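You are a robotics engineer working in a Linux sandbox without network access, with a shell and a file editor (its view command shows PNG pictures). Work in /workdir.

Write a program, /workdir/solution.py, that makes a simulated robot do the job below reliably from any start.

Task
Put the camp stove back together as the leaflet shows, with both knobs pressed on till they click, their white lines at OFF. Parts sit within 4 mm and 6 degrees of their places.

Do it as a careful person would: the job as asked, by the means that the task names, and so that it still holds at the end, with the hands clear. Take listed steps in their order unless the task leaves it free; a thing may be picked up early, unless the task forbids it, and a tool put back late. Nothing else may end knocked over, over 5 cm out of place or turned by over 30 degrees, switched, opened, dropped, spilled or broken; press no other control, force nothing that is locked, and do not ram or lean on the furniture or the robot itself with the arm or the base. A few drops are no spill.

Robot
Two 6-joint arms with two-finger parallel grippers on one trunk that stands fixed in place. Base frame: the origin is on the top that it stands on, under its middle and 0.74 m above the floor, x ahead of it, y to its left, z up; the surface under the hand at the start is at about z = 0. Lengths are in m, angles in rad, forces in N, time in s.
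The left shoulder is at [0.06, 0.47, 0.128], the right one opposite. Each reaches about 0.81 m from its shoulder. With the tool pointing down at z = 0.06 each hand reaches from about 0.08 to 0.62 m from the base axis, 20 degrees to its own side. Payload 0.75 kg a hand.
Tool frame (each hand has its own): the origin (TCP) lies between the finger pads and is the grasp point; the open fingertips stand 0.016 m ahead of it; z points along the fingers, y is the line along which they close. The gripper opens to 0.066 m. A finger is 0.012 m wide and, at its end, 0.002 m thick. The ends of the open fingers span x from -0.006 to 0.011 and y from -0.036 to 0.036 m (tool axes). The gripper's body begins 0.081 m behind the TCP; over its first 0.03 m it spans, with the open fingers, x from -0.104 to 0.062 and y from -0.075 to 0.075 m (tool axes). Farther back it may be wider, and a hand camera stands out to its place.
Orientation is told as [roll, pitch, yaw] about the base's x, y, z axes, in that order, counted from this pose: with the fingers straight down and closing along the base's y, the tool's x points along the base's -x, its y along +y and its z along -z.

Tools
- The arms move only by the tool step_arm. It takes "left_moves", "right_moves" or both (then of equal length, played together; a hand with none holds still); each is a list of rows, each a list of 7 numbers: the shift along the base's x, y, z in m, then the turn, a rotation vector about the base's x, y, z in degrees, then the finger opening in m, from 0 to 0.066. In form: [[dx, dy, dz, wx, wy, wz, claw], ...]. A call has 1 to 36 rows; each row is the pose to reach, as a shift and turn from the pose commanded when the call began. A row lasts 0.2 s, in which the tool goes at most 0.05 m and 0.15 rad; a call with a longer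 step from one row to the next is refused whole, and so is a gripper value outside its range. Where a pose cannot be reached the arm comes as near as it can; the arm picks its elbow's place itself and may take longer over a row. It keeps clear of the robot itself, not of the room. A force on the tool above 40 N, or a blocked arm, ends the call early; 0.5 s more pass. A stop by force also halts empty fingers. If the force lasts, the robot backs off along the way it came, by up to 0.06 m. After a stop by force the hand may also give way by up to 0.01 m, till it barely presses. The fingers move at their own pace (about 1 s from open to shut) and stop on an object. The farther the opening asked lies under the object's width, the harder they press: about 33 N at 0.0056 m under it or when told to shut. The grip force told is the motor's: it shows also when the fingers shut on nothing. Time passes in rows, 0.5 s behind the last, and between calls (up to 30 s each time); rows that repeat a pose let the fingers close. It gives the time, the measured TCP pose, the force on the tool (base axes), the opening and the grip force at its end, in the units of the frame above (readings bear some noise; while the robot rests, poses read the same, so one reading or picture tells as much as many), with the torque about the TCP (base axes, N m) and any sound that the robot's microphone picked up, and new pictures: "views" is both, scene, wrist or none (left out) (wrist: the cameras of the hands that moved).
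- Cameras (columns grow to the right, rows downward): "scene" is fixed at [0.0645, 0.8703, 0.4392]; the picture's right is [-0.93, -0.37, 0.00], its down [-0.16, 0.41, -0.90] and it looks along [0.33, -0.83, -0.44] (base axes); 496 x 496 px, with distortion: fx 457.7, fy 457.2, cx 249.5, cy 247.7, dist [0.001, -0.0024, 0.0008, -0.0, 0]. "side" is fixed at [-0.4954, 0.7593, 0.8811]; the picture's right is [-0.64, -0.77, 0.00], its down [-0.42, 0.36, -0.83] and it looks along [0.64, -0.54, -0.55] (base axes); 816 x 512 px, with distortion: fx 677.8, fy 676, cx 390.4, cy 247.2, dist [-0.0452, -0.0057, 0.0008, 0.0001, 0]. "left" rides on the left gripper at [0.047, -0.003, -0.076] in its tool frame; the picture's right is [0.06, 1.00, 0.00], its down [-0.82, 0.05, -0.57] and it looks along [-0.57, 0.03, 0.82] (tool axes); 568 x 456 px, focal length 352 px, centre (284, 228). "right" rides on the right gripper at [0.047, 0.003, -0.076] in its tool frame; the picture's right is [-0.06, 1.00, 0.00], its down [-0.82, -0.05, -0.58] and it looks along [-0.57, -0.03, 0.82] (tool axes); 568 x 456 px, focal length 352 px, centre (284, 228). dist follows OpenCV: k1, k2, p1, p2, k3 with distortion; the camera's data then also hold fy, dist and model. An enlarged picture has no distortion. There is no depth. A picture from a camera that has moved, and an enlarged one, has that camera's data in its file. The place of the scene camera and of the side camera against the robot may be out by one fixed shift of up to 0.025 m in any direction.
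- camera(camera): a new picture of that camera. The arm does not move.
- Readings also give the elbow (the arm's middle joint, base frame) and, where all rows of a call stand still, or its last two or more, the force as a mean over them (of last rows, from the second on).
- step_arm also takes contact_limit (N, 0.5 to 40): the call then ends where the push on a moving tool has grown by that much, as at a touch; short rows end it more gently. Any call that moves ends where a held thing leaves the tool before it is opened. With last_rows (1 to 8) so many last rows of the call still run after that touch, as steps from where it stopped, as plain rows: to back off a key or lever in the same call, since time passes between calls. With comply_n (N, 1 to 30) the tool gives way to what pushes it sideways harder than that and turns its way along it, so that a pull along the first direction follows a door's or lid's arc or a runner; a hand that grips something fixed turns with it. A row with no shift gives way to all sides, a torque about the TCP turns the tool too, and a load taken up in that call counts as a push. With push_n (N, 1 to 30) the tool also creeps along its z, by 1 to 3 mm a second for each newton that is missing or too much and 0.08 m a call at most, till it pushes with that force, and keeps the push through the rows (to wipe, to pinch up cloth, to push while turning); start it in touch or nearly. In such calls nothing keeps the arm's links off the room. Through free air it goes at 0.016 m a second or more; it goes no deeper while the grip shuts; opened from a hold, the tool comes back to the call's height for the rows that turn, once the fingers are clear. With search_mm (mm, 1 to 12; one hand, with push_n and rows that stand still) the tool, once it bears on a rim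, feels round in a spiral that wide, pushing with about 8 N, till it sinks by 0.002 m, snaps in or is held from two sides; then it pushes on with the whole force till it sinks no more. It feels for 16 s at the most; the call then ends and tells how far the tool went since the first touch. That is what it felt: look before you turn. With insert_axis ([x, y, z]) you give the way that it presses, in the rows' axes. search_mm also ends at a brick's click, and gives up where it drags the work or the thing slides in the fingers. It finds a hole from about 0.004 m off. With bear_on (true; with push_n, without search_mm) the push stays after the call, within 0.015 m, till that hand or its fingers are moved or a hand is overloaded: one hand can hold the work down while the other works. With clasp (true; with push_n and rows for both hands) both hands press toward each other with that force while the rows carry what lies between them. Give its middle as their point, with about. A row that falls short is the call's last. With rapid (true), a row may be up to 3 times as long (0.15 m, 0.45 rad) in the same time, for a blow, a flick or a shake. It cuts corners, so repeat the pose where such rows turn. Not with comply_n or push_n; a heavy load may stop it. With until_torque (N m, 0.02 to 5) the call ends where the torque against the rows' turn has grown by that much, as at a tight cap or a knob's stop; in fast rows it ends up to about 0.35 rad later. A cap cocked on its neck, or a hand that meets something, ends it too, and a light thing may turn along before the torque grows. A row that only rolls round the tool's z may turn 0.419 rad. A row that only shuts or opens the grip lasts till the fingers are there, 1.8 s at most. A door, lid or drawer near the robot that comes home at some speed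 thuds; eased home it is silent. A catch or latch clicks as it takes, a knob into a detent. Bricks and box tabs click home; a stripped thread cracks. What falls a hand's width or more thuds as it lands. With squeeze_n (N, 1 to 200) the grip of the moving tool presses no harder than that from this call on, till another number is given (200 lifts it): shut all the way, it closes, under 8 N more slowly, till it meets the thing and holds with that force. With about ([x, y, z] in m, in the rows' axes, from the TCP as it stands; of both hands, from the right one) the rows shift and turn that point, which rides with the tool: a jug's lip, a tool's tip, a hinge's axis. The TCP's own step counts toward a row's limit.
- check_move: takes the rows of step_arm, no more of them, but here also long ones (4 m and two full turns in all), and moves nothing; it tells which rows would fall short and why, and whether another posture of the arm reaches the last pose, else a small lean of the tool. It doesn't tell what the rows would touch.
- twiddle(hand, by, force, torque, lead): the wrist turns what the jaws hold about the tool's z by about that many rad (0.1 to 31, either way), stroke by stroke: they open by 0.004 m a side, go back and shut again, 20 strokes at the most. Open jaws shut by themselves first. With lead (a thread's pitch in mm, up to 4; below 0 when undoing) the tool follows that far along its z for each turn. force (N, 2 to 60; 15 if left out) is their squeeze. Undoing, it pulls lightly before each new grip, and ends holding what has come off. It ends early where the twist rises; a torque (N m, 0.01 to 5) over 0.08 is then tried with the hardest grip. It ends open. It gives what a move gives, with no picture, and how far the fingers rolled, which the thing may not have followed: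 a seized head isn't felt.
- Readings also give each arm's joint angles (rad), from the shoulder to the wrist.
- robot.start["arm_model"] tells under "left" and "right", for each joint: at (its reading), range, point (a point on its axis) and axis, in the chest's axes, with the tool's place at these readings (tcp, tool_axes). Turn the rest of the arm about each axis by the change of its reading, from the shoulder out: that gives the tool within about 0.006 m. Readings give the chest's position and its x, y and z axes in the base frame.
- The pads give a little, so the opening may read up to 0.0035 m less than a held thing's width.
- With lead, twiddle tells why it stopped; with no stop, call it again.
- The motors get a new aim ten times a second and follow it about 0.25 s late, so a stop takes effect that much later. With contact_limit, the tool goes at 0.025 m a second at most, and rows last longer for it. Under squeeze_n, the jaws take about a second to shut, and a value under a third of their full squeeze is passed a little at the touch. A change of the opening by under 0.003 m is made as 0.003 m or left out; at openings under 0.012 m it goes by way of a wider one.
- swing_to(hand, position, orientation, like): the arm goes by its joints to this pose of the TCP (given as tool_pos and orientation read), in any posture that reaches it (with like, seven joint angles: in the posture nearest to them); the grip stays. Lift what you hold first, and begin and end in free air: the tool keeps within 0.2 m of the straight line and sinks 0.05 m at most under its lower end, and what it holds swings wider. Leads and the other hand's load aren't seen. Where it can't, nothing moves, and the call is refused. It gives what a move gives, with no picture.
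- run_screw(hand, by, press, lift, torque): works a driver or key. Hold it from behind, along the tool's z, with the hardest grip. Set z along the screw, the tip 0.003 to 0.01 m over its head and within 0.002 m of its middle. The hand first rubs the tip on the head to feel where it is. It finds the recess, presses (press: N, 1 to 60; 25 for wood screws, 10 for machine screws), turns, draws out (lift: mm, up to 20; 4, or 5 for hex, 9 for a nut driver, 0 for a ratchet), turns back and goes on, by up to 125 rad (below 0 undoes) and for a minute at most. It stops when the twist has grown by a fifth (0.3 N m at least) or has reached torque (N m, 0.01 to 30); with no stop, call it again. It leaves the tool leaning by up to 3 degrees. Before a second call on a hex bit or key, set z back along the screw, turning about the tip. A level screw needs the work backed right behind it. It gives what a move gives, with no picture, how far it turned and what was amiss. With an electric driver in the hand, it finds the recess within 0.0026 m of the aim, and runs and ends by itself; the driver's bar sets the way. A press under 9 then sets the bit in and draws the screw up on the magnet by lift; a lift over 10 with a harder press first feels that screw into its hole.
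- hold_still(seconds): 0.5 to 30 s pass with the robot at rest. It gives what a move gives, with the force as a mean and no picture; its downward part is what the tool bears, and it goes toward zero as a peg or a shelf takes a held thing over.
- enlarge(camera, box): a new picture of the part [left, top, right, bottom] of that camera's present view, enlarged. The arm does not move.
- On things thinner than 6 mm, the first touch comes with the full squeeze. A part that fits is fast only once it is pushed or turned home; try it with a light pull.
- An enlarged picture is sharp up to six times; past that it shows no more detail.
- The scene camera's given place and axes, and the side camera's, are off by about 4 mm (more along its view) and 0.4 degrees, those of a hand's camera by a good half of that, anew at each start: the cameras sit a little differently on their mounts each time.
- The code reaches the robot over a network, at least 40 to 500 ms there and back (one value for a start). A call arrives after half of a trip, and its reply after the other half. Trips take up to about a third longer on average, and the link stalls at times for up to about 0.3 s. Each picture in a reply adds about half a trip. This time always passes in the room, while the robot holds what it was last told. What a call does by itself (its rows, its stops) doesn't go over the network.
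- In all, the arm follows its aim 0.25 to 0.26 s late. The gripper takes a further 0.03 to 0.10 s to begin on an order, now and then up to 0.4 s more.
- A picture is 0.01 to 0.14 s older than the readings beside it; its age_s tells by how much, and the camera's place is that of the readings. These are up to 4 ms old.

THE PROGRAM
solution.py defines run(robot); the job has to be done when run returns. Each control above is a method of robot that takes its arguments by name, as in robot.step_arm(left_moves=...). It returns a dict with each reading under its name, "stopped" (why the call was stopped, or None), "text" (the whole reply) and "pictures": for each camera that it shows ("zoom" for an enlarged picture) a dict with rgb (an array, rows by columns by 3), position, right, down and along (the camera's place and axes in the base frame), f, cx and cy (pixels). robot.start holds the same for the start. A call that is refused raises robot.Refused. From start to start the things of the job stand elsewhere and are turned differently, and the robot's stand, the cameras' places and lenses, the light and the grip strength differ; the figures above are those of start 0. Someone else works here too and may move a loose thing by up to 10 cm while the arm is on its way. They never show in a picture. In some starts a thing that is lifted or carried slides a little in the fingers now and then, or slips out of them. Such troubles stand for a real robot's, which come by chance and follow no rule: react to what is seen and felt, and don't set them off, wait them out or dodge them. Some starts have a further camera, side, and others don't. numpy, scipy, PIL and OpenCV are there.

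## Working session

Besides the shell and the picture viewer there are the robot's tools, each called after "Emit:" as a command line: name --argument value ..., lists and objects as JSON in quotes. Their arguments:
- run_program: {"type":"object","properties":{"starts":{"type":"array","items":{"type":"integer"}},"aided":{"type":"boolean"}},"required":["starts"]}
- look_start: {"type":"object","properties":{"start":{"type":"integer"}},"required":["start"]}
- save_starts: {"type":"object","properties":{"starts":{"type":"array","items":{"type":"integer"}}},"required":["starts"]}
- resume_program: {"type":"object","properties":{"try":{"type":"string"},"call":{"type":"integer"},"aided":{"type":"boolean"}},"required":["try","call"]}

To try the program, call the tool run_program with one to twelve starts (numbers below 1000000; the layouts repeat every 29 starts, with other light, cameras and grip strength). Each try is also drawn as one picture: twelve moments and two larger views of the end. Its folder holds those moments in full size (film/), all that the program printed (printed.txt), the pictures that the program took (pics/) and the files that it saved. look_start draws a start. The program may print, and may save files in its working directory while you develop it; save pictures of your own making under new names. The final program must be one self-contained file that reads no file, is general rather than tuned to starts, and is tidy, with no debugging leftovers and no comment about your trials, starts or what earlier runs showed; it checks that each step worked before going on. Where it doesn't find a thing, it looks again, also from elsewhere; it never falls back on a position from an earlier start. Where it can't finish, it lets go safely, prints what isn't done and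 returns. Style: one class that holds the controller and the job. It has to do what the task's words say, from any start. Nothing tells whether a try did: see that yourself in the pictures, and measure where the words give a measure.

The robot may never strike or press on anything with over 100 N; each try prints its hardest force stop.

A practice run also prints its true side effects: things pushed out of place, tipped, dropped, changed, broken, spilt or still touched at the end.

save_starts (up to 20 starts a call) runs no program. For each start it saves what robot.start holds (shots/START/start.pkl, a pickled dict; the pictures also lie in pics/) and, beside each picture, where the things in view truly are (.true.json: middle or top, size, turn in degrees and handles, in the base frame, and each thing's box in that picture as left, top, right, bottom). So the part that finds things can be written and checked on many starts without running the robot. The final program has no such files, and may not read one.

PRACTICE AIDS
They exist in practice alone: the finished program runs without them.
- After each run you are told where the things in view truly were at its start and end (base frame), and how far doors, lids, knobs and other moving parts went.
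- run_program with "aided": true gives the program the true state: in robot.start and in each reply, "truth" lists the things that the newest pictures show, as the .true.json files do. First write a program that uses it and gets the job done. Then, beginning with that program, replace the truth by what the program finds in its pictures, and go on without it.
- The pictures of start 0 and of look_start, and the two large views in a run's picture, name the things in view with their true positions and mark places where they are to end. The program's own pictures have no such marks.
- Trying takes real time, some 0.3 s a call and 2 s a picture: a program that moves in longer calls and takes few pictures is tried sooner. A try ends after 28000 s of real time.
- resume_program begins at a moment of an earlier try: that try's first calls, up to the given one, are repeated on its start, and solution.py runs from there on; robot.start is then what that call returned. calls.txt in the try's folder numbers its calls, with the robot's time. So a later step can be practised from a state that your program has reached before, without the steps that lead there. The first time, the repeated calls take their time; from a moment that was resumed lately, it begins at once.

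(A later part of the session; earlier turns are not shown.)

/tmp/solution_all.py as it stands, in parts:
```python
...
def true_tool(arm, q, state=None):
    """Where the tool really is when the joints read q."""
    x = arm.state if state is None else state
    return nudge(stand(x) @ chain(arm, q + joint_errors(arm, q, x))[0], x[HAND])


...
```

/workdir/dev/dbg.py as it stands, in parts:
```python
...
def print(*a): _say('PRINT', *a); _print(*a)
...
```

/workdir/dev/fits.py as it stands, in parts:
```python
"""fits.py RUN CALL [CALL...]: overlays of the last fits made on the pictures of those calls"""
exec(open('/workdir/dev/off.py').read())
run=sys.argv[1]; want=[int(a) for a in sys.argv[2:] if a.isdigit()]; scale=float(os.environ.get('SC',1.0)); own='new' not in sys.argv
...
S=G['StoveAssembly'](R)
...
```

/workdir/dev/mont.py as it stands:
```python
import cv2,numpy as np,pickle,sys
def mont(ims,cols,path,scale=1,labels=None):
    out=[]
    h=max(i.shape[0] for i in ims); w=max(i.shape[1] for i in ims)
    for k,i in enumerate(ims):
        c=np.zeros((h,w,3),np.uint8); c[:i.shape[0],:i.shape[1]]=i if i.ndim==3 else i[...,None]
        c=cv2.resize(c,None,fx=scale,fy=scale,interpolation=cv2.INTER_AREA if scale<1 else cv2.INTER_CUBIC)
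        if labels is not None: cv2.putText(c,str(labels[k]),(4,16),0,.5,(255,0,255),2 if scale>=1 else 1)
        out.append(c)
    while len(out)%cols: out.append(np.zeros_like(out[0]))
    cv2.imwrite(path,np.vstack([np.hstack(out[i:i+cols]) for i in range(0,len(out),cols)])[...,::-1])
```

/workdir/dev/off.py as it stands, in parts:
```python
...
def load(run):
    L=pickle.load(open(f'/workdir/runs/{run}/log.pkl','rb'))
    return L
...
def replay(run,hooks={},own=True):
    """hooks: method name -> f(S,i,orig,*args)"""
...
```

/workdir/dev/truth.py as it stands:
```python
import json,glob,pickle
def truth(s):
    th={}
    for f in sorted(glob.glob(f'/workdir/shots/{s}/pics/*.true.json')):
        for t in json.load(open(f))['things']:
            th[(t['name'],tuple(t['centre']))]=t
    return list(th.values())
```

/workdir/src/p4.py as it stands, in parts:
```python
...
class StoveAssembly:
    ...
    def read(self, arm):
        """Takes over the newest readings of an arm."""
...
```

```bash
cd /workdir && grep -n -A75 "DONE right pan support" runs/017_start2/trace.txt | cut -c1-200
```

```text
213:#410 t464 install DONE right pan support
214-#411 t467 plan left knob w11 lean -0 pick 0 place 0
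215-#413 t470 refit m0.63 [519.7 421.4   8.4] tilt 4 head 1
216-#413 t470 plan left knob w11 lean -0 pick 1 place 0
217-#415 t472 refit m0.73 [516.9 421.2  11. ] tilt 2 head 1
218-#420 t476 approach short -0.8 aside 1.6
219-#424 t484 sight_stove left no: n 15/78
220-#424 t484 measure_held True m0.75 w10.9 rot[0.4 1.4 0.3] pos[ -4.8   0.1 -30.4] off rot[1.5 0.6 0.2] pos[-0.2  1.2 40. ]
221-#427 t486 approach short -0.8 aside 0.5
222-#428 t487 sight_stove left no: n 4/40
223-#428 t487 measure_held True m0.76 w10.9 rot[0.4 1.7 0.3] pos[ -4.8   0.1 -30.6] off rot[ 0.4  0.4 -0.1] pos[-0.3  0.6 19.9]
224-#432 t490 approach short -1.1 aside 0.9
225-#433 t491 insert FAILED
226-#435 t493 sight_stove left no: n 7/61
227-#435 t493 measure_held True m0.75 w10.9 rot[0.4 1.5 0.2] pos[ -4.8   0.1 -30.3] off rot[ 0.4  0.3 -0.3] pos[-0.5 -0.3 33.4]
228-#439 t497 approach short 0.3 aside 0.5
229-#440 t498 sight_stove left no: n 4/39
230-#440 t498 measure_held True m0.73 w10.9 rot[0.3 1.6 0.2] pos[ -4.8   0.1 -30.3] off rot[-0.5 -0.1  0.1] pos[ 0.2  0.5 21.1]
231-#444 t501 approach short 0.2 aside 0.3
232-#445 t502 insert FAILED
233-#447 t504 measure_held True m0.75 w10.9 rot[0.4 1.5 0.2] pos[ -4.8   0.1 -30.5] off rot[-1.4 -0.8  0.1] pos[ 1.2 -1.4 37.7]
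234-#453 t509 approach short -0.1 aside 0.7
235-#454 t510 sight_stove left no: n 19/39
236-#454 t510 measure_held True m0.76 w10.9 rot[0.3 1.6 0.2] pos[ -4.8   0.1 -30.4] off rot[-0.1  0.3 -0.1] pos[-0.2  0.8 20.3]
237-#456 t511 approach short 0.3 aside 1.0
238-#457 t513 insert FAILED
239-#459 t515 measure_held True m0.75 w10.9 rot[0.6 1.7 0.2] pos[ -4.8   0.2 -30.5] off rot[ 0.6  0.6 -0.2] pos[ 1.   0.7 32.7]
240-#465 t520 approach short -0.2 aside 0.8
241-#466 t520 sight_stove left no: n 19/39
242-#466 t520 measure_held True m0.74 w10.9 rot[0.5 1.7 0.2] pos[ -4.9   0.1 -30.3] off rot[-0.3 -0.4 -0.1] pos[-0.5  0.5 21. ]
243-#470 t524 approach short 0.2 aside 0.3
244-#471 t525 insert FAILED
245-#472 place SETBACK it would not go into its seat
246-#481 t537 approach short -0.1 aside 0.2
247-#485 t541 plan left knob w11 lean -0 pick 1 place 0
248-#487 t543 refit m0.72 [517.5 420.9  10.5] tilt 1 head 1
249-#487 t543 plan left knob w11 lean -0 pick 1 place 0
250-#489 t545 refit m0.70 [516.8 421.2  10.5] tilt 1 head 1
251-#494 t550 approach short -0.5 aside 0.3
252-#498 t557 measure_held True m0.77 w10.9 rot[0.  1.2 0.6] pos[ -3.7  -0.  -30. ] off rot[1.3 0.5 0.9] pos[ 0.7  0.3 40.7]
253-#500 t559 approach short 0.4 aside 0.5
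254-#501 t560 sight_stove left no: n 19/40
255-#501 t560 measure_held True m0.78 w10.9 rot[0.1 1.3 0.6] pos[ -3.7   0.  -29.9] off rot[ 0.4  0.4 -0.3] pos[-0.6 -0.1 21.4]
256-#504 t562 approach short 0.9 aside 0.4
257-#505 t563 insert FAILED
258-#507 t565 measure_held True m0.77 w10.9 rot[0.1 1.3 0.4] pos[ -3.7   0.  -29.9] off rot[ 0.2  0.4 -0.8] pos[ 0.5 -0.9 36. ]
259-#512 t569 approach short 0.0 aside 0.5
260-#513 t570 sight_stove left no: n 18/37
261-#513 t570 measure_held True m0.76 w10.9 rot[0.2 1.3 0.5] pos[ -3.7   0.  -29.9] off rot[-0.5 -0.6 -0.1] pos[-0.1  0.6 21. ]
262-#516 t572 approach short 0.8 aside 0.3
263-#517 t574 insert FAILED
264-#519 t576 measure_held True m0.74 w10.9 rot[0.6 1.1 0.6] pos[ -3.8   0.1 -29.6] off rot[-0.5 -1.   0.2] pos[ 0.3  0.1 37.2]
265-#525 t580 approach short 0.7 aside 0.9
266-#526 t581 sight_stove left no: n 19/38
267-#526 t581 measure_held True m0.75 w10.9 rot[0.3 1.5 0.3] pos[ -3.7   0.1 -30. ] off rot[ 0.1  0.8 -0.1] pos[ 0.4  0.6 20.4]
268-#529 t584 approach short -2.7 aside 0.8
269-#530 t585 insert FAILED
270-#532 t587 measure_held True m0.74 w10.9 rot[0.6 1.3 0.3] pos[ -3.7   0.2 -30.1] off rot[ 0.5  0.8 -0.2] pos[-1.8 -0.2 34. ]
271-#538 t592 approach short -1.4 aside 1.4
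272-#539 t593 sight_stove left no: n 16/33
273-#539 t593 measure_held True m0.77 w10.9 rot[0.5 1.5 0.3] pos[ -3.7   0.1 -30.1] off rot[-0.5 -0.5  0.1] pos[-1.1  0.9 19.5]
274-#543 t596 approach short 0.5 aside 1.0
275-#544 t597 insert FAILED
276-#545 place SETBACK it would not go into its seat
277-#554 t609 approach short 0.3 aside 0.5
278-#558 t614 plan left knob w11 lean -0 pick 1 place 0
279-#560 t615 refit m0.71 [517.2 421.1  10.5] tilt 2 head 1
280-#560 t615 plan left knob w11 lean -0 pick 1 place 0
281-#562 t618 refit m0.73 [516.3 421.3  10.5] tilt 2 head 1
282-#567 t622 approach short -0.2 aside 1.0
283-#571 t629 measure_held True m0.75 w10.9 rot[ 0.2  0.6 -0. ] pos[ -3.    0.  -30.1] off rot[ 0.7 -0.1 -0.1] pos[ 0.3 -0.5 44.6]
284-#575 t633 approach short -2.1 aside 0.9
285-#576 t634 sight_stove left no: n 13/32
286-#576 t634 measure_held True m0.77 w10.9 rot[ 0.   0.9 -0.1] pos[ -3.   -0.  -30.5] off rot[ 0.1  0.3 -0.1] pos[-0.5  0.9 18.1]
287-#578 t635 approach short -0.3 aside 0.7
288-#579 t637 insert FAILED
```

```bash
cd /workdir && for s in 0 7 11 12 20 28 6; do echo "== $s"; grep -E "SETBACK|FAILED|False|no: n|failed|   #" runs/017_start$s/trace.txt | grep -v "'heard': \['snap'\]}" | cut -c1-230; done
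```

```text
== 0
#16 t23 sight_stove left no: n 22/52
#64 t79 insert FAILED
#238 t278 insert FAILED
#272 t314 insert FAILED
#308 t353 insert FAILED
#346 t404 insert FAILED
   #358 step_arm None {'heard': 'snap'}
   #384 step_arm None {'heard': 'snap'}
== 7
#39 t62 insert FAILED
#222 refit SETBACK it is not where it was
#222 pick SETBACK it is not where it was
#329 t476 insert FAILED
   #344 step_arm None {'heard': 'snap'}
   #370 step_arm None {'heard': 'snap'}
#374 t542 sight_stove right no: n 19/50
== 11
#18 refit SETBACK it is not where it was
#18 pick SETBACK it is not where it was
   #246 step_arm stopped in row 9 (left hand): the held thing left the tool; the commanded pose is now the measured one {'stopped in row 9 (left hand)': 'the held thing left the tool; the commanded pose is now the measured one'}
#246 place SETBACK it slipped out of the fingers
   #329 step_arm None {'heard': 'snap'}
   #358 step_arm None {'heard': 'snap'}
#368 t450 search left wind shield False
#368 refit SETBACK it is not where it was
#368 pick SETBACK it is not where it was
#374 t458 search left wind shield False
== 12
#278 t362 insert FAILED
   #315 step_arm None {'heard': 'snap'}
   #337 step_arm None {'heard': 'snap'}
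#392 t516 search right wind shield False
#392 refit SETBACK it is not where it was
#392 pick SETBACK it is not where it was
#398 t525 search right wind shield False
== 20
#37 t68 measure_held False m0.27 w3.7 rot[1.4 2.6 0.3] pos[  1.5 -57.2 -23.1] off rot[ 0.4 -0.6  0.4] pos[ 0.9 -0.8  1.5]
#116 t193 insert FAILED
#254 t413 insert FAILED
#318 t516 insert FAILED
#329 t530 insert FAILED
#342 t547 insert FAILED
#352 t560 insert FAILED
#353 place SETBACK it would not go into its seat
#386 t615 insert FAILED
   #399 step_arm None {'heard': 'snap'}
   #430 step_arm None {'heard': 'snap'}
== 28
   #271 step_arm stopped in row 3 (right hand): the held thing left the tool; the commanded pose is now the measured one {'stopped in row 3 (right hand)': 'the held thing left the tool; the commanded pose is now the measured one'}
#271 pick SETBACK it slipped out of the fingers
#327 t391 insert FAILED
   #339 step_arm None {'heard': 'snap'}
#346 refit SETBACK it is not where it was
#346 pick SETBACK it is not where it was
#374 t450 insert FAILED
   #375 step_arm stopped in row 2 (right hand): the force on the tool passed its limit at 46 N (the readings are from after the stop); the commanded pose is now the measured one {'stopped in row 2 (right hand)': 'the force on the 
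#375 place SETBACK stopped in row 2 (right hand): the force on the tool passed its limit at 46 N (the readings are from after the stop); the commanded pose is now the measured one
   #376 step_arm stopped in row 9 (right hand): the arm was blocked (hand on something outside); the commanded pose is now the measured one {'stopped in row 9 (right hand)': 'the arm was blocked (hand on something outside); the co
#376 put_back SETBACK stopped in row 9 (right hand): the arm was blocked (hand on something outside); the commanded pose is now the measured one
#391 refit SETBACK it is not where it was
#391 pick SETBACK it is not where it was
   #419 step_arm None {'heard': 'snap'}
#438 pick SETBACK the fingers were blocked
== 6
#16 t24 sight_stove left no: n 19/46
#253 t293 insert FAILED
#315 t364 insert FAILED
   #327 step_arm None {'heard': 'snap'}
#354 t412 insert FAILED
#367 t423 insert FAILED
   #379 step_arm None {'heard': 'snap'}
#398 pick SETBACK the fingers were blocked
```

```bash
cd /workdir && grep -E "SETBACK|FAILED|False|no: n|failed|   #|DONE|placed" runs/017_start2/trace.txt | head -50 | cut -c1-200
cat > dev/calls.py <<'E'
"""calls.py RUN A B: commanded and measured motion per call"""
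import sys,pickle,numpy as np
np.set_printoptions(suppress=True,linewidth=220,precision=1)
L=pickle.load(open(f'/workdir/runs/{sys.argv[1]}/log.pkl','rb'))
for i in range(int(sys.argv[2]),min(int(sys.argv[3])+1,len(L))):
    n,k,r=L[i]
    for h in('left','right'):
        if h+'_moves' in k and 'refused' not in r:
            m=np.array(k[h+'_moves']); p=np.array(r[h+'_tool_pos'])*1000; p0=np.array(next(x[2] for x in L[i-1::-1] if 'refused' not in x[2])[h+'_tool_pos'])*1000
            print(i,h[0],'n%d'%len(m),'cmd',m[-1,:3]*1000,m[-1,3:6],'o%.0f'%(m[-1,6]*1000),'moved',p-p0,'at',p,'F',np.array(r[h+'_contact_force']),'w%.1f'%(r[h+'_gripper_width']*1000),{a:b for a,b in k.items() if 'moves' not in a and b!='none'} or '',r.get('heard',''))
E
python dev/calls.py 017_start2 424 446
```

```text
#16 t23 sight_stove left no: n 16/33
#42 placed rot[0.3 0.1 0. ] pos[-0.1 -0.5 -0.1] 0.54
#42 t54 install DONE left drip ring
#45 refit SETBACK it is not where it was
#45 pick SETBACK it is not where it was
#64 t81 sight_stove right no: n 29/137
#71 t87 sight_stove right no: n 16/134
#79 t95 sight_stove right no: n 10/74
#79 t95 measure_held False m0.23 w5.3 rot[-0.4 15.3  0.7] pos[ -7.2  57.2 -21.9] off rot[ 0.  -1.6 -0.3] pos[ 2.  -0.3 -2. ]
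#83 t99 sight_stove right no: n 65/280
#83 placed rot[ 3.7 -0.5 -0.2] pos[ 0.2  3.4 -2. ] 0.34
#85 t101 search right drip ring False
#119 placed rot[ 0.2 -0.2 -0. ] pos[ 0.2  0.1 -0.5] 0.63
#119 t135 install DONE right drip ring
#134 t154 sight_stove left no: n 97/243
#140 t159 sight_stove left no: n 56/216
#146 t165 insert FAILED
#148 t168 sight_stove left no: n 96/239
#155 t174 sight_stove left no: n 80/211
#163 t182 sight_stove left no: n 58/136
#167 t186 sight_stove left no: n 121/349
#167 placed rot[-0.1 -0.1  0.1] pos[-1.6  1.1 -0.2] 0.71
#167 t186 install DONE left burner base
#172 t194 search right burner base False
#172 refit SETBACK it is not where it was
#172 pick SETBACK it is not where it was
#178 t201 search right burner base False
#180 t204 sight_stove right no: n 27/76
#205 placed rot[-1.6 -0.8 -0.1] pos[-0.6  0.1 -1.5] 0.72
#205 t232 install DONE right burner base
#218 t249 sight_stove left no: n 48/207
#223 t253 sight_stove left no: n 82/214
#229 t259 sight_stove left no: n 70/192
#229 t259 insert FAILED
#231 t261 sight_stove left no: n 63/178
#237 t266 sight_stove left no: n 67/201
#242 t271 sight_stove left no: n 74/188
#242 t271 insert FAILED
#244 t273 sight_stove left no: n 38/186
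#250 t278 sight_stove left no: n 75/208
#255 t282 sight_stove left no: n 72/187
#259 t287 sight_stove left no: n 144/379
#259 placed rot[ 0.8 -0.3  0. ] pos[-0.5  1.3 -0.6] 0.71
#259 t287 install DONE left flame ring
#284 placed rot[-0.3  0.3  0.8] pos[ 0.2  0.4 -0.8] 0.72
#284 t316 install DONE right flame ring
#297 t336 sight_stove left no: n 57/238
#301 t339 sight_stove left no: n 56/200
#306 t344 sight_stove left no: n 89/218
#310 t348 sight_stove left no: n 143/388
424 l n1 cmd [0. 0. 0.] [ 0. -0.  0.] o0 moved [-0.1  0.3 -0.6] at [292.1  63.3 130.2] F [ 1.  -1.4  4.3] w10.9 {'views': 'wrist'} 
425 l n1 cmd [-0.2  0.1 -6.3] [-2.1 -0.8 -0.7] o0 moved [ -0.4   0.  -16. ] at [291.7  63.3 114.2] F [ 4.  -7.9  2.2] w10.9  
426 l n1 cmd [ 0.2 -1.  -3.1] [ 0.  0. -0.] o0 moved [ 0.4 -0.9 -2. ] at [292.1  62.4 112.2] F [ 3.1 -7.4  2.1] w10.9  
427 l n1 cmd [-0.3  0.1 -1.2] [ 0.  0. -0.] o0 moved [-0.4  0.5 -1.9] at [291.7  62.9 110.3] F [ 3.6 -7.3  1.3] w10.9  
428 l n1 cmd [0. 0. 0.] [-0. -0. -0.] o0 moved [-0.1  0.1 -0.1] at [291.6  63.  110.2] F [ 3.9 -6.3  3.1] w10.9 {'views': 'wrist'} 
429 l n1 cmd [ 0.2 -0.6 -2.5] [ 0.  0. -0.] o0 moved [ 0.2 -0.5 -0.1] at [291.8  62.5 110.1] F [ 2.8 -5.5  1.6] w10.9  
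430 l n1 cmd [ 0.   0.  -2.5] [ 0.  0. -0.] o0 moved [ 0.4 -0.7 -0.2] at [292.2  61.8 109.9] F [ 3.5 -5.5  2.3] w10.9  
431 l n1 cmd [-0.5  0.8 -2.4] [ 0.  0. -0.] o0 moved [-0.5  0.6 -2.8] at [291.7  62.4 107.1] F [ 3.3 -5.7  2.8] w10.9  
432 l n1 cmd [ 0.   0.2 -1.9] [ 0.  0. -0.] o0 moved [-0.4  0.9 -3. ] at [291.3  63.3 104.1] F [ 1.5 -4.3  2. ] w10.9  
433 l n3 cmd [-0.1 -0.1 -9.9] [-0.   0.  -0.1] o0 moved [-0.3 -0.1 -1.4] at [291.   63.2 102.7] F [ 2.6 -6.  14. ] w10.9  
434 l n3 cmd [ 0.9 -1.1 43.7] [-1.3 -0.7  0.3] o0 moved [ 0.5 -0.9 19.6] at [291.5  62.3 122.3] F [-0.7  0.6 -5.3] w10.9  
435 l n1 cmd [0. 0. 0.] [ 0. -0.  0.] o0 moved [0.  0.  1.1] at [291.5  62.3 123.4] F [-0.1  0.4 -5.5] w10.9 {'views': 'wrist'} 
436 l n1 cmd [-0.3  2.9 -9.1] [ 0.  -0.1  0.4] o0 moved [-0.2  1.4 -5.3] at [291.3  63.7 118.1] F [  6.7 -12.3   1.4] w10.9  
437 l n1 cmd [ 0.6 -1.1 -3.5] [ 0.  0. -0.] o0 moved [ 0.6 -0.9 -0.5] at [291.9  62.8 117.6] F [  5.6 -10.5   1.2] w10.9  
438 l n1 cmd [-0.2 -0.  -3.4] [ 0.  0. -0.] o0 moved [ 0.3  0.1 -2.3] at [292.2  62.9 115.3] F [  4.9 -10.1   0.7] w10.9  
439 l n1 cmd [-0.5 -0.  -4.5] [ 0.   0.  -0.1] o0 moved [-0.2  0.4 -4.1] at [292.   63.3 111.2] F [ 4.3 -9.6  1.7] w10.9  
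440 l n1 cmd [0. 0. 0.] [ 0. -0.  0.] o0 moved [-0.1  0.1 -0.3] at [291.9  63.4 110.9] F [ 5.1 -9.3  1. ] w10.9 {'views': 'wrist'} 
441 l n1 cmd [-0.3 -0.5 -3.1] [ 0.  0. -0.] o0 moved [-0.2  0.2 -1.2] at [291.7  63.6 109.7] F [ 3.7 -7.4  1.6] w10.9  
442 l n1 cmd [-0.1 -0.6 -2.5] [ 0.  0. -0.] o0 moved [ 0.3 -0.6 -1.1] at [292.   63.  108.6] F [ 4.1 -7.5  2.2] w10.9  
443 l n1 cmd [-0.5  0.1 -3.9] [ 0.  0. -0.] o0 moved [-0.1  0.3 -2.2] at [291.9  63.3 106.4] F [ 4.2 -5.6  3.3] w10.9  
444 l n1 cmd [-0.4 -0.2 -1.7] [ 0.  0. -0.] o0 moved [-0.1 -0.2 -1.5] at [291.8  63.1 104.9] F [ 3.5 -7.6  3. ] w10.9  
445 l n3 cmd [ -0.1  -0.  -11.3] [-0.   0.  -0.1] o0 moved [-0.6  0.  -2.1] at [291.2  63.1 102.8] F [ 3.2 -4.  12.8] w10.9  
446 l n3 cmd [ 0.7 -0.6 47.5] [-1.7 -0.9  0.3] o0 moved [ 0.1  0.8 24.3] at [291.3  63.9 127.1] F [-0.3  0.8 -5.5] w10.9  
```

```bash
cd /workdir && python dev/fits.py 017_start2 424 428 435 440 447 454
```

```text
[array([400.72, -31.92,  29.87]), array([346.  , -19.61,  47.97])]
```

View /tmp/a.png

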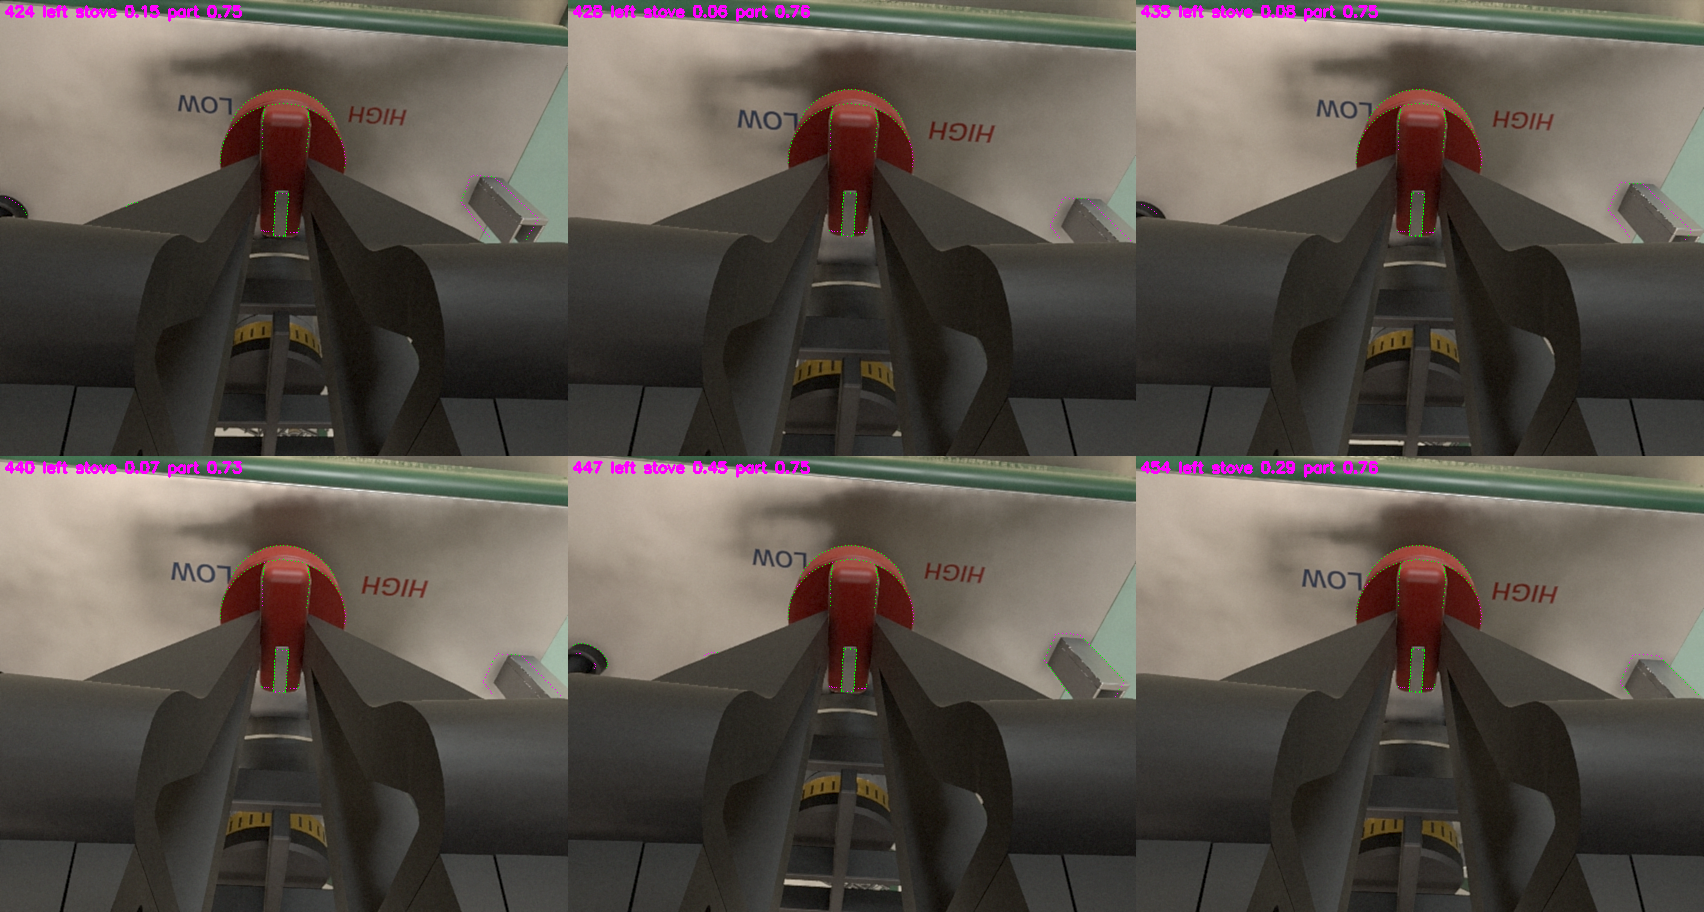

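```bash
cd /workdir && sed -n 1,75p runs/017_start2/trace.txt | cut -c1-190 | tail -52; python dev/calls.py 017_start2 43 84 | cut -c1-170
```

```text
#32 t44 measure_held True m0.66 w4.2 rot[-0.2 -0.3 -0. ] pos[ -2.9  58.8 -24.8] off rot[0.1 0.6 0.1] pos[-0.6 -0.5 17.7]
#35 t46 approach short -1.2 aside 0.6
#38 t49 measure_held True m0.23 w4.2 rot[-0.   0.6 -0. ] pos[ -3.1  58.8 -24.7] off rot[0.6 0.6 0. ] pos[ 0.7  0.8 -0.7]
#42 placed rot[0.3 0.1 0. ] pos[-0.1 -0.5 -0.1] 0.54
#42 t54 install DONE left drip ring
#43 t56 plan right drip ring w4 lean -0 pick 39 place 45
#45 t60 search right drip ring [ 365.1 -368.5    6.2] tilt 1 head -0
#45 refit SETBACK it is not where it was
#45 pick SETBACK it is not where it was
#49 t64 plan right drip ring w4 lean -0 pick 45 place 45
#51 t66 refit m0.85 [ 365.7 -368.5    7.4] tilt 0 head -0
#51 t66 plan right drip ring w4 lean -0 pick -0 place 45
#54 t70 refit m0.78 [ 366.3 -368.4    6.9] tilt 0 head 3
#60 t75 approach short -1.7 aside 0.7
#64 t81 sight_stove right no: n 29/137
#64 t81 measure_held True m0.21 w4.2 rot[-0.4 14.8  0.4] pos[ -6.8  57.2 -22.2] off rot[ 0.2 14.6  0.8] pos[-4.4 -1.3 39.8]
#70 t87 approach short 1.9 aside 0.7
#71 t87 sight_stove right no: n 16/134
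#71 t87 measure_held True m0.17 w4.2 rot[-0.4 15.3  0.7] pos[ -7.2  57.2 -21.9] off rot[ 0.1 -0.6  0.3] pos[ 0.  -0.4 21. ]
#76 t92 approach short 1.4 aside 1.5
#79 t95 sight_stove right no: n 10/74
#79 t95 measure_held False m0.23 w5.3 rot[-0.4 15.3  0.7] pos[ -7.2  57.2 -21.9] off rot[ 0.  -1.6 -0.3] pos[ 2.  -0.3 -2. ]
#83 t99 sight_stove right no: n 65/280
#83 placed rot[ 3.7 -0.5 -0.2] pos[ 0.2  3.4 -2. ] 0.34
#85 t101 search right drip ring False
#87 t104 search right drip ring [ 378.1 -121.2   59.4] tilt 1 head 0
#87 t104 plan right drip ring w4 lean -0 pick 30 place 45
#89 t107 refit m0.62 [ 378.1 -121.3   59.4] tilt 0 head 0
#89 t107 plan right drip ring w4 lean -0 pick 45 place 45
#91 t110 refit m0.66 [ 378.3 -121.1   59.4] tilt 0 head -1
#98 t115 approach short -0.8 aside 0.8
#102 t119 measure_held True m0.73 w3.5 rot[0.8 2.1 0.3] pos[ -6.4  57.1 -22.8] off rot[0.9 1.5 0.2] pos[-1.6 -0.6 39.7]
#107 t123 approach short 0.3 aside 0.6
#108 t124 measure_held True m0.27 w3.5 rot[1.1 2.2 0.3] pos[ -6.5  57.2 -22.8] off rot[-0.1 -0.7  0.1] pos[ 0.5 -0.2 19.4]
#112 t128 approach short -0.6 aside 0.3
#115 t131 measure_held True m0.28 w3.5 rot[1.8 1.4 0.3] pos[ -6.7  57.5 -20.2] off rot[ 0.5 -3.  -0.2] pos[0.7 0.3 1.8]
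#119 placed rot[ 0.2 -0.2 -0. ] pos[ 0.2  0.1 -0.5] 0.63
#119 t135 install DONE right drip ring
#120 t137 plan left burner base w48 lean 10 pick -38 place 45
#122 t140 refit m0.65 [169.1 354.8   1. ] tilt 3 head 14
#122 t140 plan left burner base w48 lean -0 pick -46 place -45
#124 t142 refit m0.66 [169.7 354.5  -0.2] tilt 1 head 20
#130 t147 approach short -0.1 aside 0.3
#134 t154 sight_stove left no: n 97/243
#134 t154 measure_held True m0.30 w46.5 rot[-0.6  1.1  0. ] pos[ -2.6  -0.1 -23.2] off rot[-0.2  2.6  0. ] pos[ 0.9 -0.3 44.8]
#139 t158 approach short -0.1 aside 0.6
#140 t159 sight_stove left no: n 56/216
#140 t159 measure_held True m0.33 w46.5 rot[-0.3  1.3 -0. ] pos[ -2.6  -0.1 -23.2] off rot[ 0.5  0.1 -0.3] pos[-0.1 -0.6 20.9]
#143 t162 approach short 0.3 aside 0.3
#146 t165 measure_held True m0.23 w46.2 rot[ 0.2  9.6 -0. ] pos[ -4.9   0.1 -22.7] off rot[1.  8.  0.1] pos[-2.7  1.7  2. ]
#146 t165 insert FAILED
#148 t168 sight_stove left no: n 96/239
43 l n10 cmd [  0.7 317.8  40.2] [-0.8  0.4 37. ] o66 moved [  1.5 314.5  54.4] at [359.  347.1 207.2] F [ 7.2 -4.2  3.4] w65.5  
44 r n8 cmd [-200.6   35.2 -161.7] [ 1.4 -6.1 36.3] o66 moved [-201.3   37.8 -152.5] at [ 279.3 -309.1   90. ] F [7.1 4.9 0.8] w66.1  
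45 r n1 cmd [0. 0. 0.] [-0. -0. -0.] o66 moved [-0.9 -0.1 -0.5] at [ 278.4 -309.2   89.5] F [6.7 3.8 0.3] w66.1 {'views': 'wrist'} 
46 r n1 cmd [-0.  0.  0.] [-0.  0.  0.] o66 moved [-0.2 -0.1 -0.1] at [ 278.2 -309.3   89.4] F [6. 4. 0.] w66.1  
47 r n3 cmd [ 1.4  1.6 39.7] [ 0.1 -0.3 -0.2] o66 moved [-0.8 -0.9 35. ] at [ 277.4 -310.2  124.4] F [-0.3 -0.3 -5.3] w66.1  
48 r n2 cmd [-0.7 -0.8 40. ] [-0.  -0.  -0.3] o66 moved [ 1.3  0.  39.1] at [ 278.7 -310.2  163.5] F [-0.7  0.4 -6.5] w66.1  
49 l n2 cmd [2.4 1.7 4.3] [ 0.7  0.8 -0.4] o66 moved [0.  1.9 5.4] at [357.9 350.9 212.8] F [-5.1  2.  -4.9] w65.5  
50 r n4 cmd [ 53.1 -22.2 -90.4] [-0.6  4.3  5.1] o66 moved [ 52.6 -20.9 -81.1] at [ 331.4 -330.8   84.1] F [0.7 1.2 4.4] w66.1  
51 r n1 cmd [ 0.  0. -0.] [ 0. -0.  0.] o66 moved [ 0.1 -0.2 -0.7] at [ 331.5 -331.    83.4] F [1.5 1.4 4.2] w66.1 {'views': 'wrist'} 
52 r n7 cmd [  49.1 -102.3    8.5] [ -1.3  -3.1 -44.8] o22 moved [  45.3 -102.3    5.3] at [ 376.8 -433.3   88.7] F [-8.2 -0.5 -2.4] w22.4  
53 r n3 cmd [-10.5   1.5 -41.9] [1.3 1.3 0.6] o22 moved [ -6.6   0.5 -38.3] at [ 370.2 -432.8   50.4] F [1.7 0.4 5.1] w22.4  
54 r n1 cmd [-0.  0.  0.] [ 0. -0. -0.] o22 moved [-0.2 -0.3 -0.5] at [ 370.  -433.1   49.9] F [1.1 1.3 4.1] w22.4 {'views': 'wrist'} 
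55 r n1 cmd [ 7.3  1.1 -3.3] [-0.2 -0.3  3. ] o22 moved [ 1.5 -0.3 -6.2] at [ 371.5 -433.4   43.7] F [-8.8 -0.7  0.7] w22.4  
56 r n1 cmd [ 5.8  1.5 -3.6] [-0.1 -1.1  0.4] o22 moved [ 6.   1.5 -4.2] at [ 377.5 -431.9   39.5] F [-8.4 -1.9  0.4] w22.4  
57 r n1 cmd [-0.1 -0.  -3.8] [ 0. -0.  0.] o22 moved [ 1.7  0.2 -2.7] at [ 379.2 -431.7   36.8] F [-6.8 -1.5  1.5] w22.4  
58 r n1 cmd [-1.8 -0.2 -2.5] [ 0. -0.  0.] o22 moved [ 1.6  0.5 -0.6] at [ 380.8 -431.2   36.2] F [-2.  -0.9  2.8] w22.4  
59 r n1 cmd [-3.6 -0.6 -4.3] [ 0. -0.  0.] o22 moved [-0.5  0.3 -2.9] at [ 380.3 -430.9   33.3] F [2.7 0.1 4.7] w22.4  
60 r n1 cmd [-3.1 -0.9 -1.4] [0. 0. 0.] o22 moved [-3.6 -0.6 -3. ] at [ 376.7 -431.5   30.3] F [3.4 0.1 2.2] w22.4  
61 r n1 cmd [0. 0. 0.] [ 0.  0. -0.] o0 moved [-1.5 -0.1 -2.2] at [ 375.2 -431.6   28.1] F [1.6 0.9 0.7] w4.2  
62 r n3 cmd [ 6.3 -0.2 46.1] [-0.2 -1.1 -0.9] o0 moved [ 1.  -1.1 34.2] at [ 376.2 -432.7   62.3] F [-1.6 -0.2 -8. ] w4.2  
63 r n11 cmd [ 63.  261.1  52.1] [-0.5  1.5 43.2] o0 moved [ 68.7 258.2  59.3] at [ 444.9 -174.5  121.6] F [-7.  -5.7 -1.2] w4.2  
64 r n1 cmd [ 0. -0. -0.] [ 0. -0. -0.] o0 moved [0.1 0.5 0. ] at [ 445.  -174.   121.6] F [-2.7 -2.7 -0.7] w4.2 {'views': 'wrist'} 
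65 r n3 cmd [-4.4 -2.7 -0.3] [ 11.7 -11.1  -0.5] o0 moved [ -4.2   0.4 -11.3] at [ 440.8 -173.6  110.3] F [9.4 7.5 0. ] w4.2  
66 r n1 cmd [ 1.1 -0.8 -3.9] [-0. -0.  0.] o0 moved [ 0.7 -0.3 -1. ] at [ 441.5 -173.9  109.3] F [8.1 5.9 1. ] w4.2  
67 r n1 cmd [ 0.3 -0.6 -3.4] [ 0. -0.  0.] o0 moved [ 0.3 -0.6 -2. ] at [ 441.8 -174.5  107.3] F [7.7 7.4 1.2] w4.2  
68 r n1 cmd [-0.1  0.1 -2.3] [ 0. -0.  0.] o0 moved [-0.6 -0.5 -2.7] at [ 441.2 -175.   104.6] F [8.2 6.8 0.9] w4.2  
69 r n1 cmd [ 0.5  0.5 -2.1] [ 0. -0.  0.] o0 moved [0.5 0.3 0.1] at [ 441.7 -174.7  104.7] F [5.7 4.8 0.4] w4.2  
70 r n1 cmd [-0.1  0.3 -2.1] [ 0. -0.  0.] o0 moved [ 0.5  0.4 -0.1] at [ 442.2 -174.3  104.6] F [7.1 5.1 1.7] w4.2  
71 r n1 cmd [-0.  0. -0.] [ 0.  0. -0.] o0 moved [-0.1 -0.1 -0.2] at [ 442.1 -174.4  104.4] F [6.1 4.4 0.5] w4.2 {'views': 'wrist'} 
72 r n1 cmd [-0.3  0.3 -4. ] [ 0. -0.  0.] o0 moved [-0.3 -0.1 -2.2] at [ 441.8 -174.5  102.2] F [5.4 4.6 1.7] w4.2  
73 r n1 cmd [-0.1  0.3 -2.8] [ 0. -0.  0.] o0 moved [ 0.5  0.5 -0.1] at [ 442.3 -174.   102.1] F [4.1 3.2 2.5] w4.2  
74 r n1 cmd [-0.6 -0.2 -2.8] [-0.8  0.7 -0.3] o0 moved [-0.7 -0.7 -1. ] at [ 441.6 -174.7  101.1] F [-2.8 -2.  -0.2] w4.2  
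75 r n1 cmd [-0.1  0.3 -2.3] [ 0. -0.  0.] o0 moved [ 0.   0.  -0.3] at [ 441.6 -174.7  100.8] F [-1.2 -0.4  1.5] w4.2  
76 r n1 cmd [-0.2  0.2 -4.4] [0. 0. 0.] o0 moved [ 0.6  1.5 -2.9] at [ 442.2 -173.2   97.9] F [2.  1.7 3.8] w4.2  
77 r n4 cmd [ -0.3  -0.1 -15.8] [0.  0.  0.1] o0 moved [  0.1  -0.4 -10.3] at [ 442.3 -173.6   87.6] F [1.6 0.7 8.5] w4.6  
78 r n2 cmd [-0.1 -0.  -6.9] [0. 0. 0.] o0 moved [ 0.4  0.2 -5.6] at [ 442.7 -173.4   82. ] F [ 3.7 -0.3  8.9] w5.3  
79 r n1 cmd [ 0. -0.  0.] [-0.  0.  0.] o0 moved [-0.2  0.  -0.3] at [ 442.5 -173.4   81.7] F [1.7 0.3 9.6] w5.3 {'views': 'wrist'} 
80 r n1 cmd [ 0. -0.  0.] [-0.  0.  0.] o20 moved [ 0.7 -0.8 -0.8] at [ 443.2 -174.2   80.9] F [ 0.2 -0.7  9.2] w19.9  
81 r n3 cmd [-4.1 -8.4 50.5] [ 1.  -1.5 -0.4] o20 moved [-10.   -7.5  24.5] at [ 433.2 -181.7  105.4] F [-1.4  0.  -5.8] w20.3  
82 r n2 cmd [-0.3 -1.1 40. ] [-0.1 -0.1 -0.5] o66 moved [ 0.5 -1.4 38.7] at [ 433.7 -183.1  144.1] F [-2.3  0.3 -5.2] w65.5  
83 r n1 cmd [-0.  0.  0.] [-0. -0.  0.] o66 moved [-0.1  0.1  1.1] at [ 433.6 -183.   145.2] F [-1.2  0.1 -6.1] w65.5 {'views': 'wrist'} 
84 r n4 cmd [-33.1  52.7  80.1] [-12.2  11.8  -0.2] o66 moved [-28.4  51.5  95.3] at [ 405.2 -131.5  240.5] F [-11.2 -10.9  -8.4] w65.5  
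```

```bash
cd /workdir && python - <<'E'
exec(open('/workdir/dev/off.py').read())
def hook(S,i,f,arm,goal):
    p=f()
    if i==62:
        room=S.room(arm)
        for q in [arm.q]+p: T=true_tool(arm,q); print(T[:3,3]*1000, round(room(T)*1000,1))
        raise StopIteration
    return p
replay('017_start2',{'route':hook})
E
python dev/fits.py 017_start2 45 54 64 71 83 119
```

```text
[ 370.69 -426.38   61.54] -5.9
[ 363.99 -413.38   67.47] -6.6
[ 348.7  -389.     78.88] 1.9
[ 331.16 -367.02   89.7 ] 12.9
[ 321.65 -357.     94.88] -0.3
[ 335.57 -343.59  100.35] -7.2
[ 361.27 -315.13  109.41] -5.9
[ 383.83 -284.81  115.99] 0.9
[ 402.92 -253.05  120.11] 5.1
[ 418.28 -220.31  121.84] 19.6
[ 429.72 -187.07  121.26] 19.1
[ 433.92 -170.43  120.14] 18.0
replay ended at 
[array([395.49, -36.31,  17.55]), array([358.61, -29.92,  25.53])]
```

View /tmp/a.png

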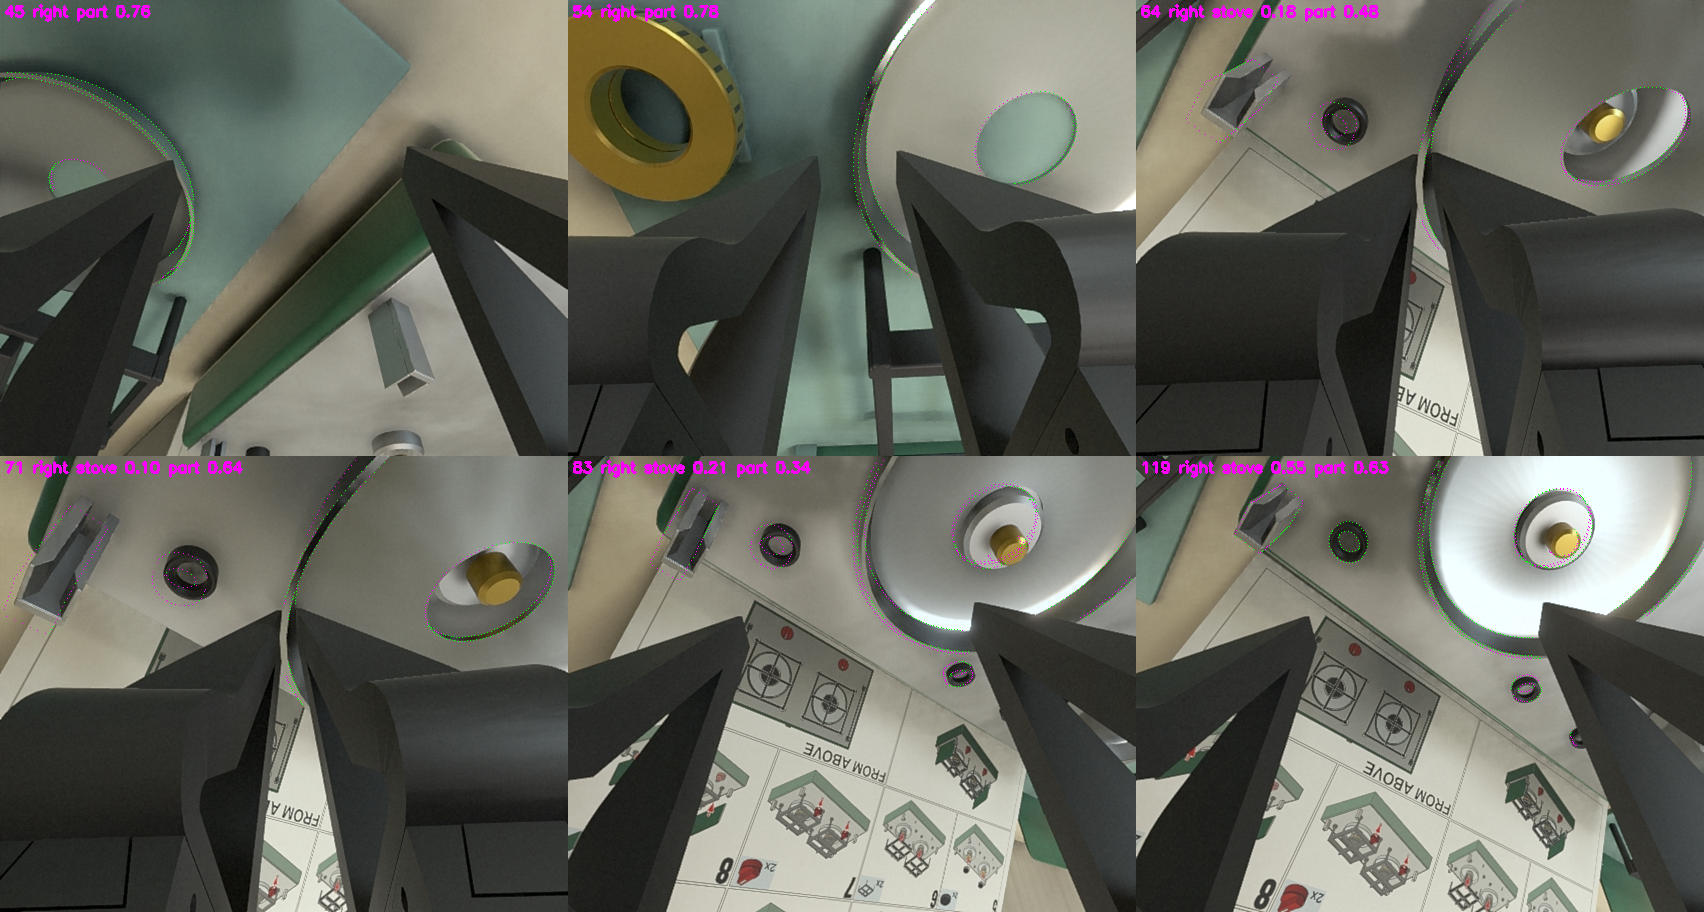

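```bash
cd /workdir && for s in 0 7 12 20 28 6; do echo "== $s"; grep -B3 "insert FAILED" runs/017_start$s/trace.txt | grep -v "^--" | cut -c1-170; done
```

```text
== 0
#60 t75 measure_held True m0.66 w3.2 rot[ 1.   0.8 -0.2] pos[ -7.6  56.9 -24.9] off rot[-0.3  0.2  0.3] pos[ 0.6  0.  19.6]
#62 t77 approach short -0.2 aside 1.0
#64 t79 measure_held True m0.30 w3.2 rot[-0.1 -4.4 -0.2] pos[ -7.7  56.9 -22.3] off rot[-1.3 -5.3  0.4] pos[0.3 0.9 1.6]
#64 t79 insert FAILED
#233 t273 approach short -4.0 aside 3.2
#234 t274 measure_held True m0.42 w55.6 rot[ 0.1  0.3 -0. ] pos[ -2.1  -0.1 -22.8] off rot[0.8 0.8 0.1] pos[-2.4  2.6 11.1]
#238 t278 approach short 3.5 aside 3.2
#238 t278 insert FAILED
#271 t313 approach short -5.1 aside 1.0
#272 t314 measure_held True m0.75 w5.4 rot[-0.3  9.5 -0. ] pos[  3.   -0.4 -73.4] off rot[-0.4  1.1 -0.6] pos[-1.7 -0.5  9.1]
#272 t314 approach short 0.1 aside 1.7
#272 t314 insert FAILED
#303 t349 approach short -3.2 aside 3.2
#304 t350 measure_held True m0.72 w5.6 rot[ 0.1 -0.7 -0. ] pos[-17.3   0.  -72. ] off rot[-1.3  0.5  0.4] pos[-1.6 -2.9 11.4]
#308 t353 approach short 0.3 aside 2.4
#308 t353 insert FAILED
#341 t399 approach short -0.6 aside 0.3
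#342 t400 measure_held True m0.71 w34.9 rot[ -2.8  11.4 -30. ] pos[ -5.4   0.  -20.5] off rot[-0.7 -0.2 -0.1] pos[ 0.2  0.3 20.1]
#345 t402 approach short 0.4 aside 0.3
#346 t404 insert FAILED
== 7
#32 t54 measure_held True m0.48 w2.8 rot[-0.5  0.4  0.3] pos[ -0.4 -56.9 -24.7] off rot[-0.   1.2 -0.3] pos[-0.3 -0.9 19.5]
#36 t58 approach short -0.3 aside 0.8
#39 t62 measure_held True m0.38 w2.8 rot[ 1.8 -0.7  0.3] pos[ -1.  -56.  -21.3] off rot[ 2.  -2.8 -0. ] pos[-1.   1.1  2.8]
#39 t62 insert FAILED
#324 t470 approach short 0.4 aside 0.1
#325 t471 measure_held True m0.66 w10.9 rot[  -2.5   -0.2 -179.9] pos[ -2.1  -0.1 -30.4] off rot[-0.2  0.6 -0.5] pos[-0.1  0.2 21. ]
#328 t475 approach short -0.2 aside 1.2
#329 t476 insert FAILED
== 12
#275 t359 approach short -3.6 aside 3.7
#276 t360 measure_held True m0.69 w5.4 rot[-0.2  0.1 -0.2] pos[-18.4  -0.2 -72.3] off rot[ 0.5  1.5 -0.1] pos[-3.6  1.2 11.6]
#278 t362 approach short 0.0 aside 2.1
#278 t362 insert FAILED
== 20
#114 t190 approach short -1.2 aside 1.8
#115 t192 measure_held True m0.74 w46.7 rot[ -1.1 -12.1  -0.1] pos[  0.5  -0.3 -25.7] off rot[0.3 1.1 0.2] pos[-1.7  0.1 19.8]
#116 t193 approach short -0.6 aside 1.8
#116 t193 insert FAILED
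#248 t406 approach short 0.2 aside 2.5
#249 t407 measure_held True m0.66 w5.5 rot[ 0.1 -0.4  0.1] pos[-17.   0. -72.] off rot[-0.5  0.8  0.1] pos[-2.2 -1.7 15.2]
#254 t413 approach short -0.5 aside 3.4
#254 t413 insert FAILED
#312 t508 approach short -1.5 aside 0.4
#313 t509 measure_held True m0.77 w10.7 rot[0.4 3.2 0.3] pos[ -3.8   0.2 -31.2] off rot[ 0.1 -0.2  0. ] pos[ 0.3  0.  19.3]
#317 t514 approach short 1.2 aside 1.6
#318 t516 insert FAILED
#326 t526 approach short -0.1 aside 0.9
#327 t528 measure_held True m0.77 w10.7 rot[1.1 3.3 0.4] pos[ -3.9   0.4 -31.1] off rot[-1.2  0.3 -0.4] pos[-0.1  1.2 20.6]
#329 t530 approach short -0.3 aside 1.8
#329 t530 insert FAILED
#335 t538 approach short 0.7 aside 0.7
#336 t539 measure_held True m0.77 w10.7 rot[1.  3.4 0.3] pos[ -3.9   0.3 -31.2] off rot[-0.8  0.  -0.2] pos[-0.7  0.5 21.3]
#341 t546 approach short 1.2 aside 1.3
#342 t547 insert FAILED
#349 t557 approach short -0.6 aside 0.2
#350 t558 measure_held True m0.76 w10.7 rot[1.  3.5 0.3] pos[ -3.8   0.3 -31.3] off rot[-0.2  0.6 -0.2] pos[ 0.3 -0.2 20.3]
#352 t560 approach short 0.8 aside 1.8
#352 t560 insert FAILED
#382 t609 approach short 0.8 aside 1.1
#383 t610 measure_held True m0.77 w10.7 rot[0.4 3.6 0.3] pos[ -3.1   0.1 -30.1] off rot[ 0.3  0.4 -0.4] pos[-0.4 -0.8 21.4]
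#385 t613 approach short 0.7 aside 0.7
#386 t615 insert FAILED
== 28
#322 t386 approach short -1.0 aside 0.6
#323 t387 measure_held True m0.74 w10.9 rot[ -0.3 -17.2   0.3] pos[  3.8  -0.1 -33.5] off rot[-0.2  0.5  0.7] pos[-0.8  0.5 19.6]
#326 t390 approach short 0.9 aside 0.5
#327 t391 insert FAILED
#369 t442 approach short -0.6 aside 0.9
#370 t443 measure_held True m0.66 w35.5 rot[-12.5  -6.1 118.9] pos[ -0.4  -0.3 -22.7] off rot[-0.6  0.9 -0.3] pos[-1.3 -1.4 18.2]
#371 t444 approach short 0.4 aside 0.8
#374 t450 insert FAILED
== 6
#250 t290 approach short -1.6 aside 0.9
#251 t291 measure_held True m0.68 w5.5 rot[ 0.1 -0.4  0.1] pos[-16.8   0.1 -72.1] off rot[-0.3  0.1  0. ] pos[ 0.4 -0.9 13.7]
#253 t293 approach short -3.1 aside 2.1
#253 t293 insert FAILED
#308 t358 approach short 0.4 aside 0.5
#309 t359 measure_held True m0.66 w10.9 rot[-0.1  3.9  0.6] pos[ -3.9   0.  -29.7] off rot[ 0.5  0.1 -0. ] pos[-0.4 -0.2 21.5]
#314 t363 approach short 1.6 aside 0.9
#315 t364 insert FAILED
#348 t404 approach short -0.7 aside 1.6
#349 t404 measure_held True m0.32 w10.9 rot[  3.4  -0.2 179.9] pos[ -1.9  -0.  -33. ] off rot[ 0.2 -1.1  0.2] pos[ 0.2 -1.2 18.6]
#351 t406 approach short 0.8 aside 1.1
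#354 t412 insert FAILED
#362 t419 approach short 0.2 aside 0.5
#363 t420 measure_held True m0.60 w10.9 rot[   1.1    2.2 -179.7] pos[ -1.5   0.5 -32.1] off rot[ 0.7 -0.3 -0.1] pos[ 0.1 -0.5 20.8]
#366 t422 approach short -0.6 aside 0.6
#367 t423 insert FAILED
```

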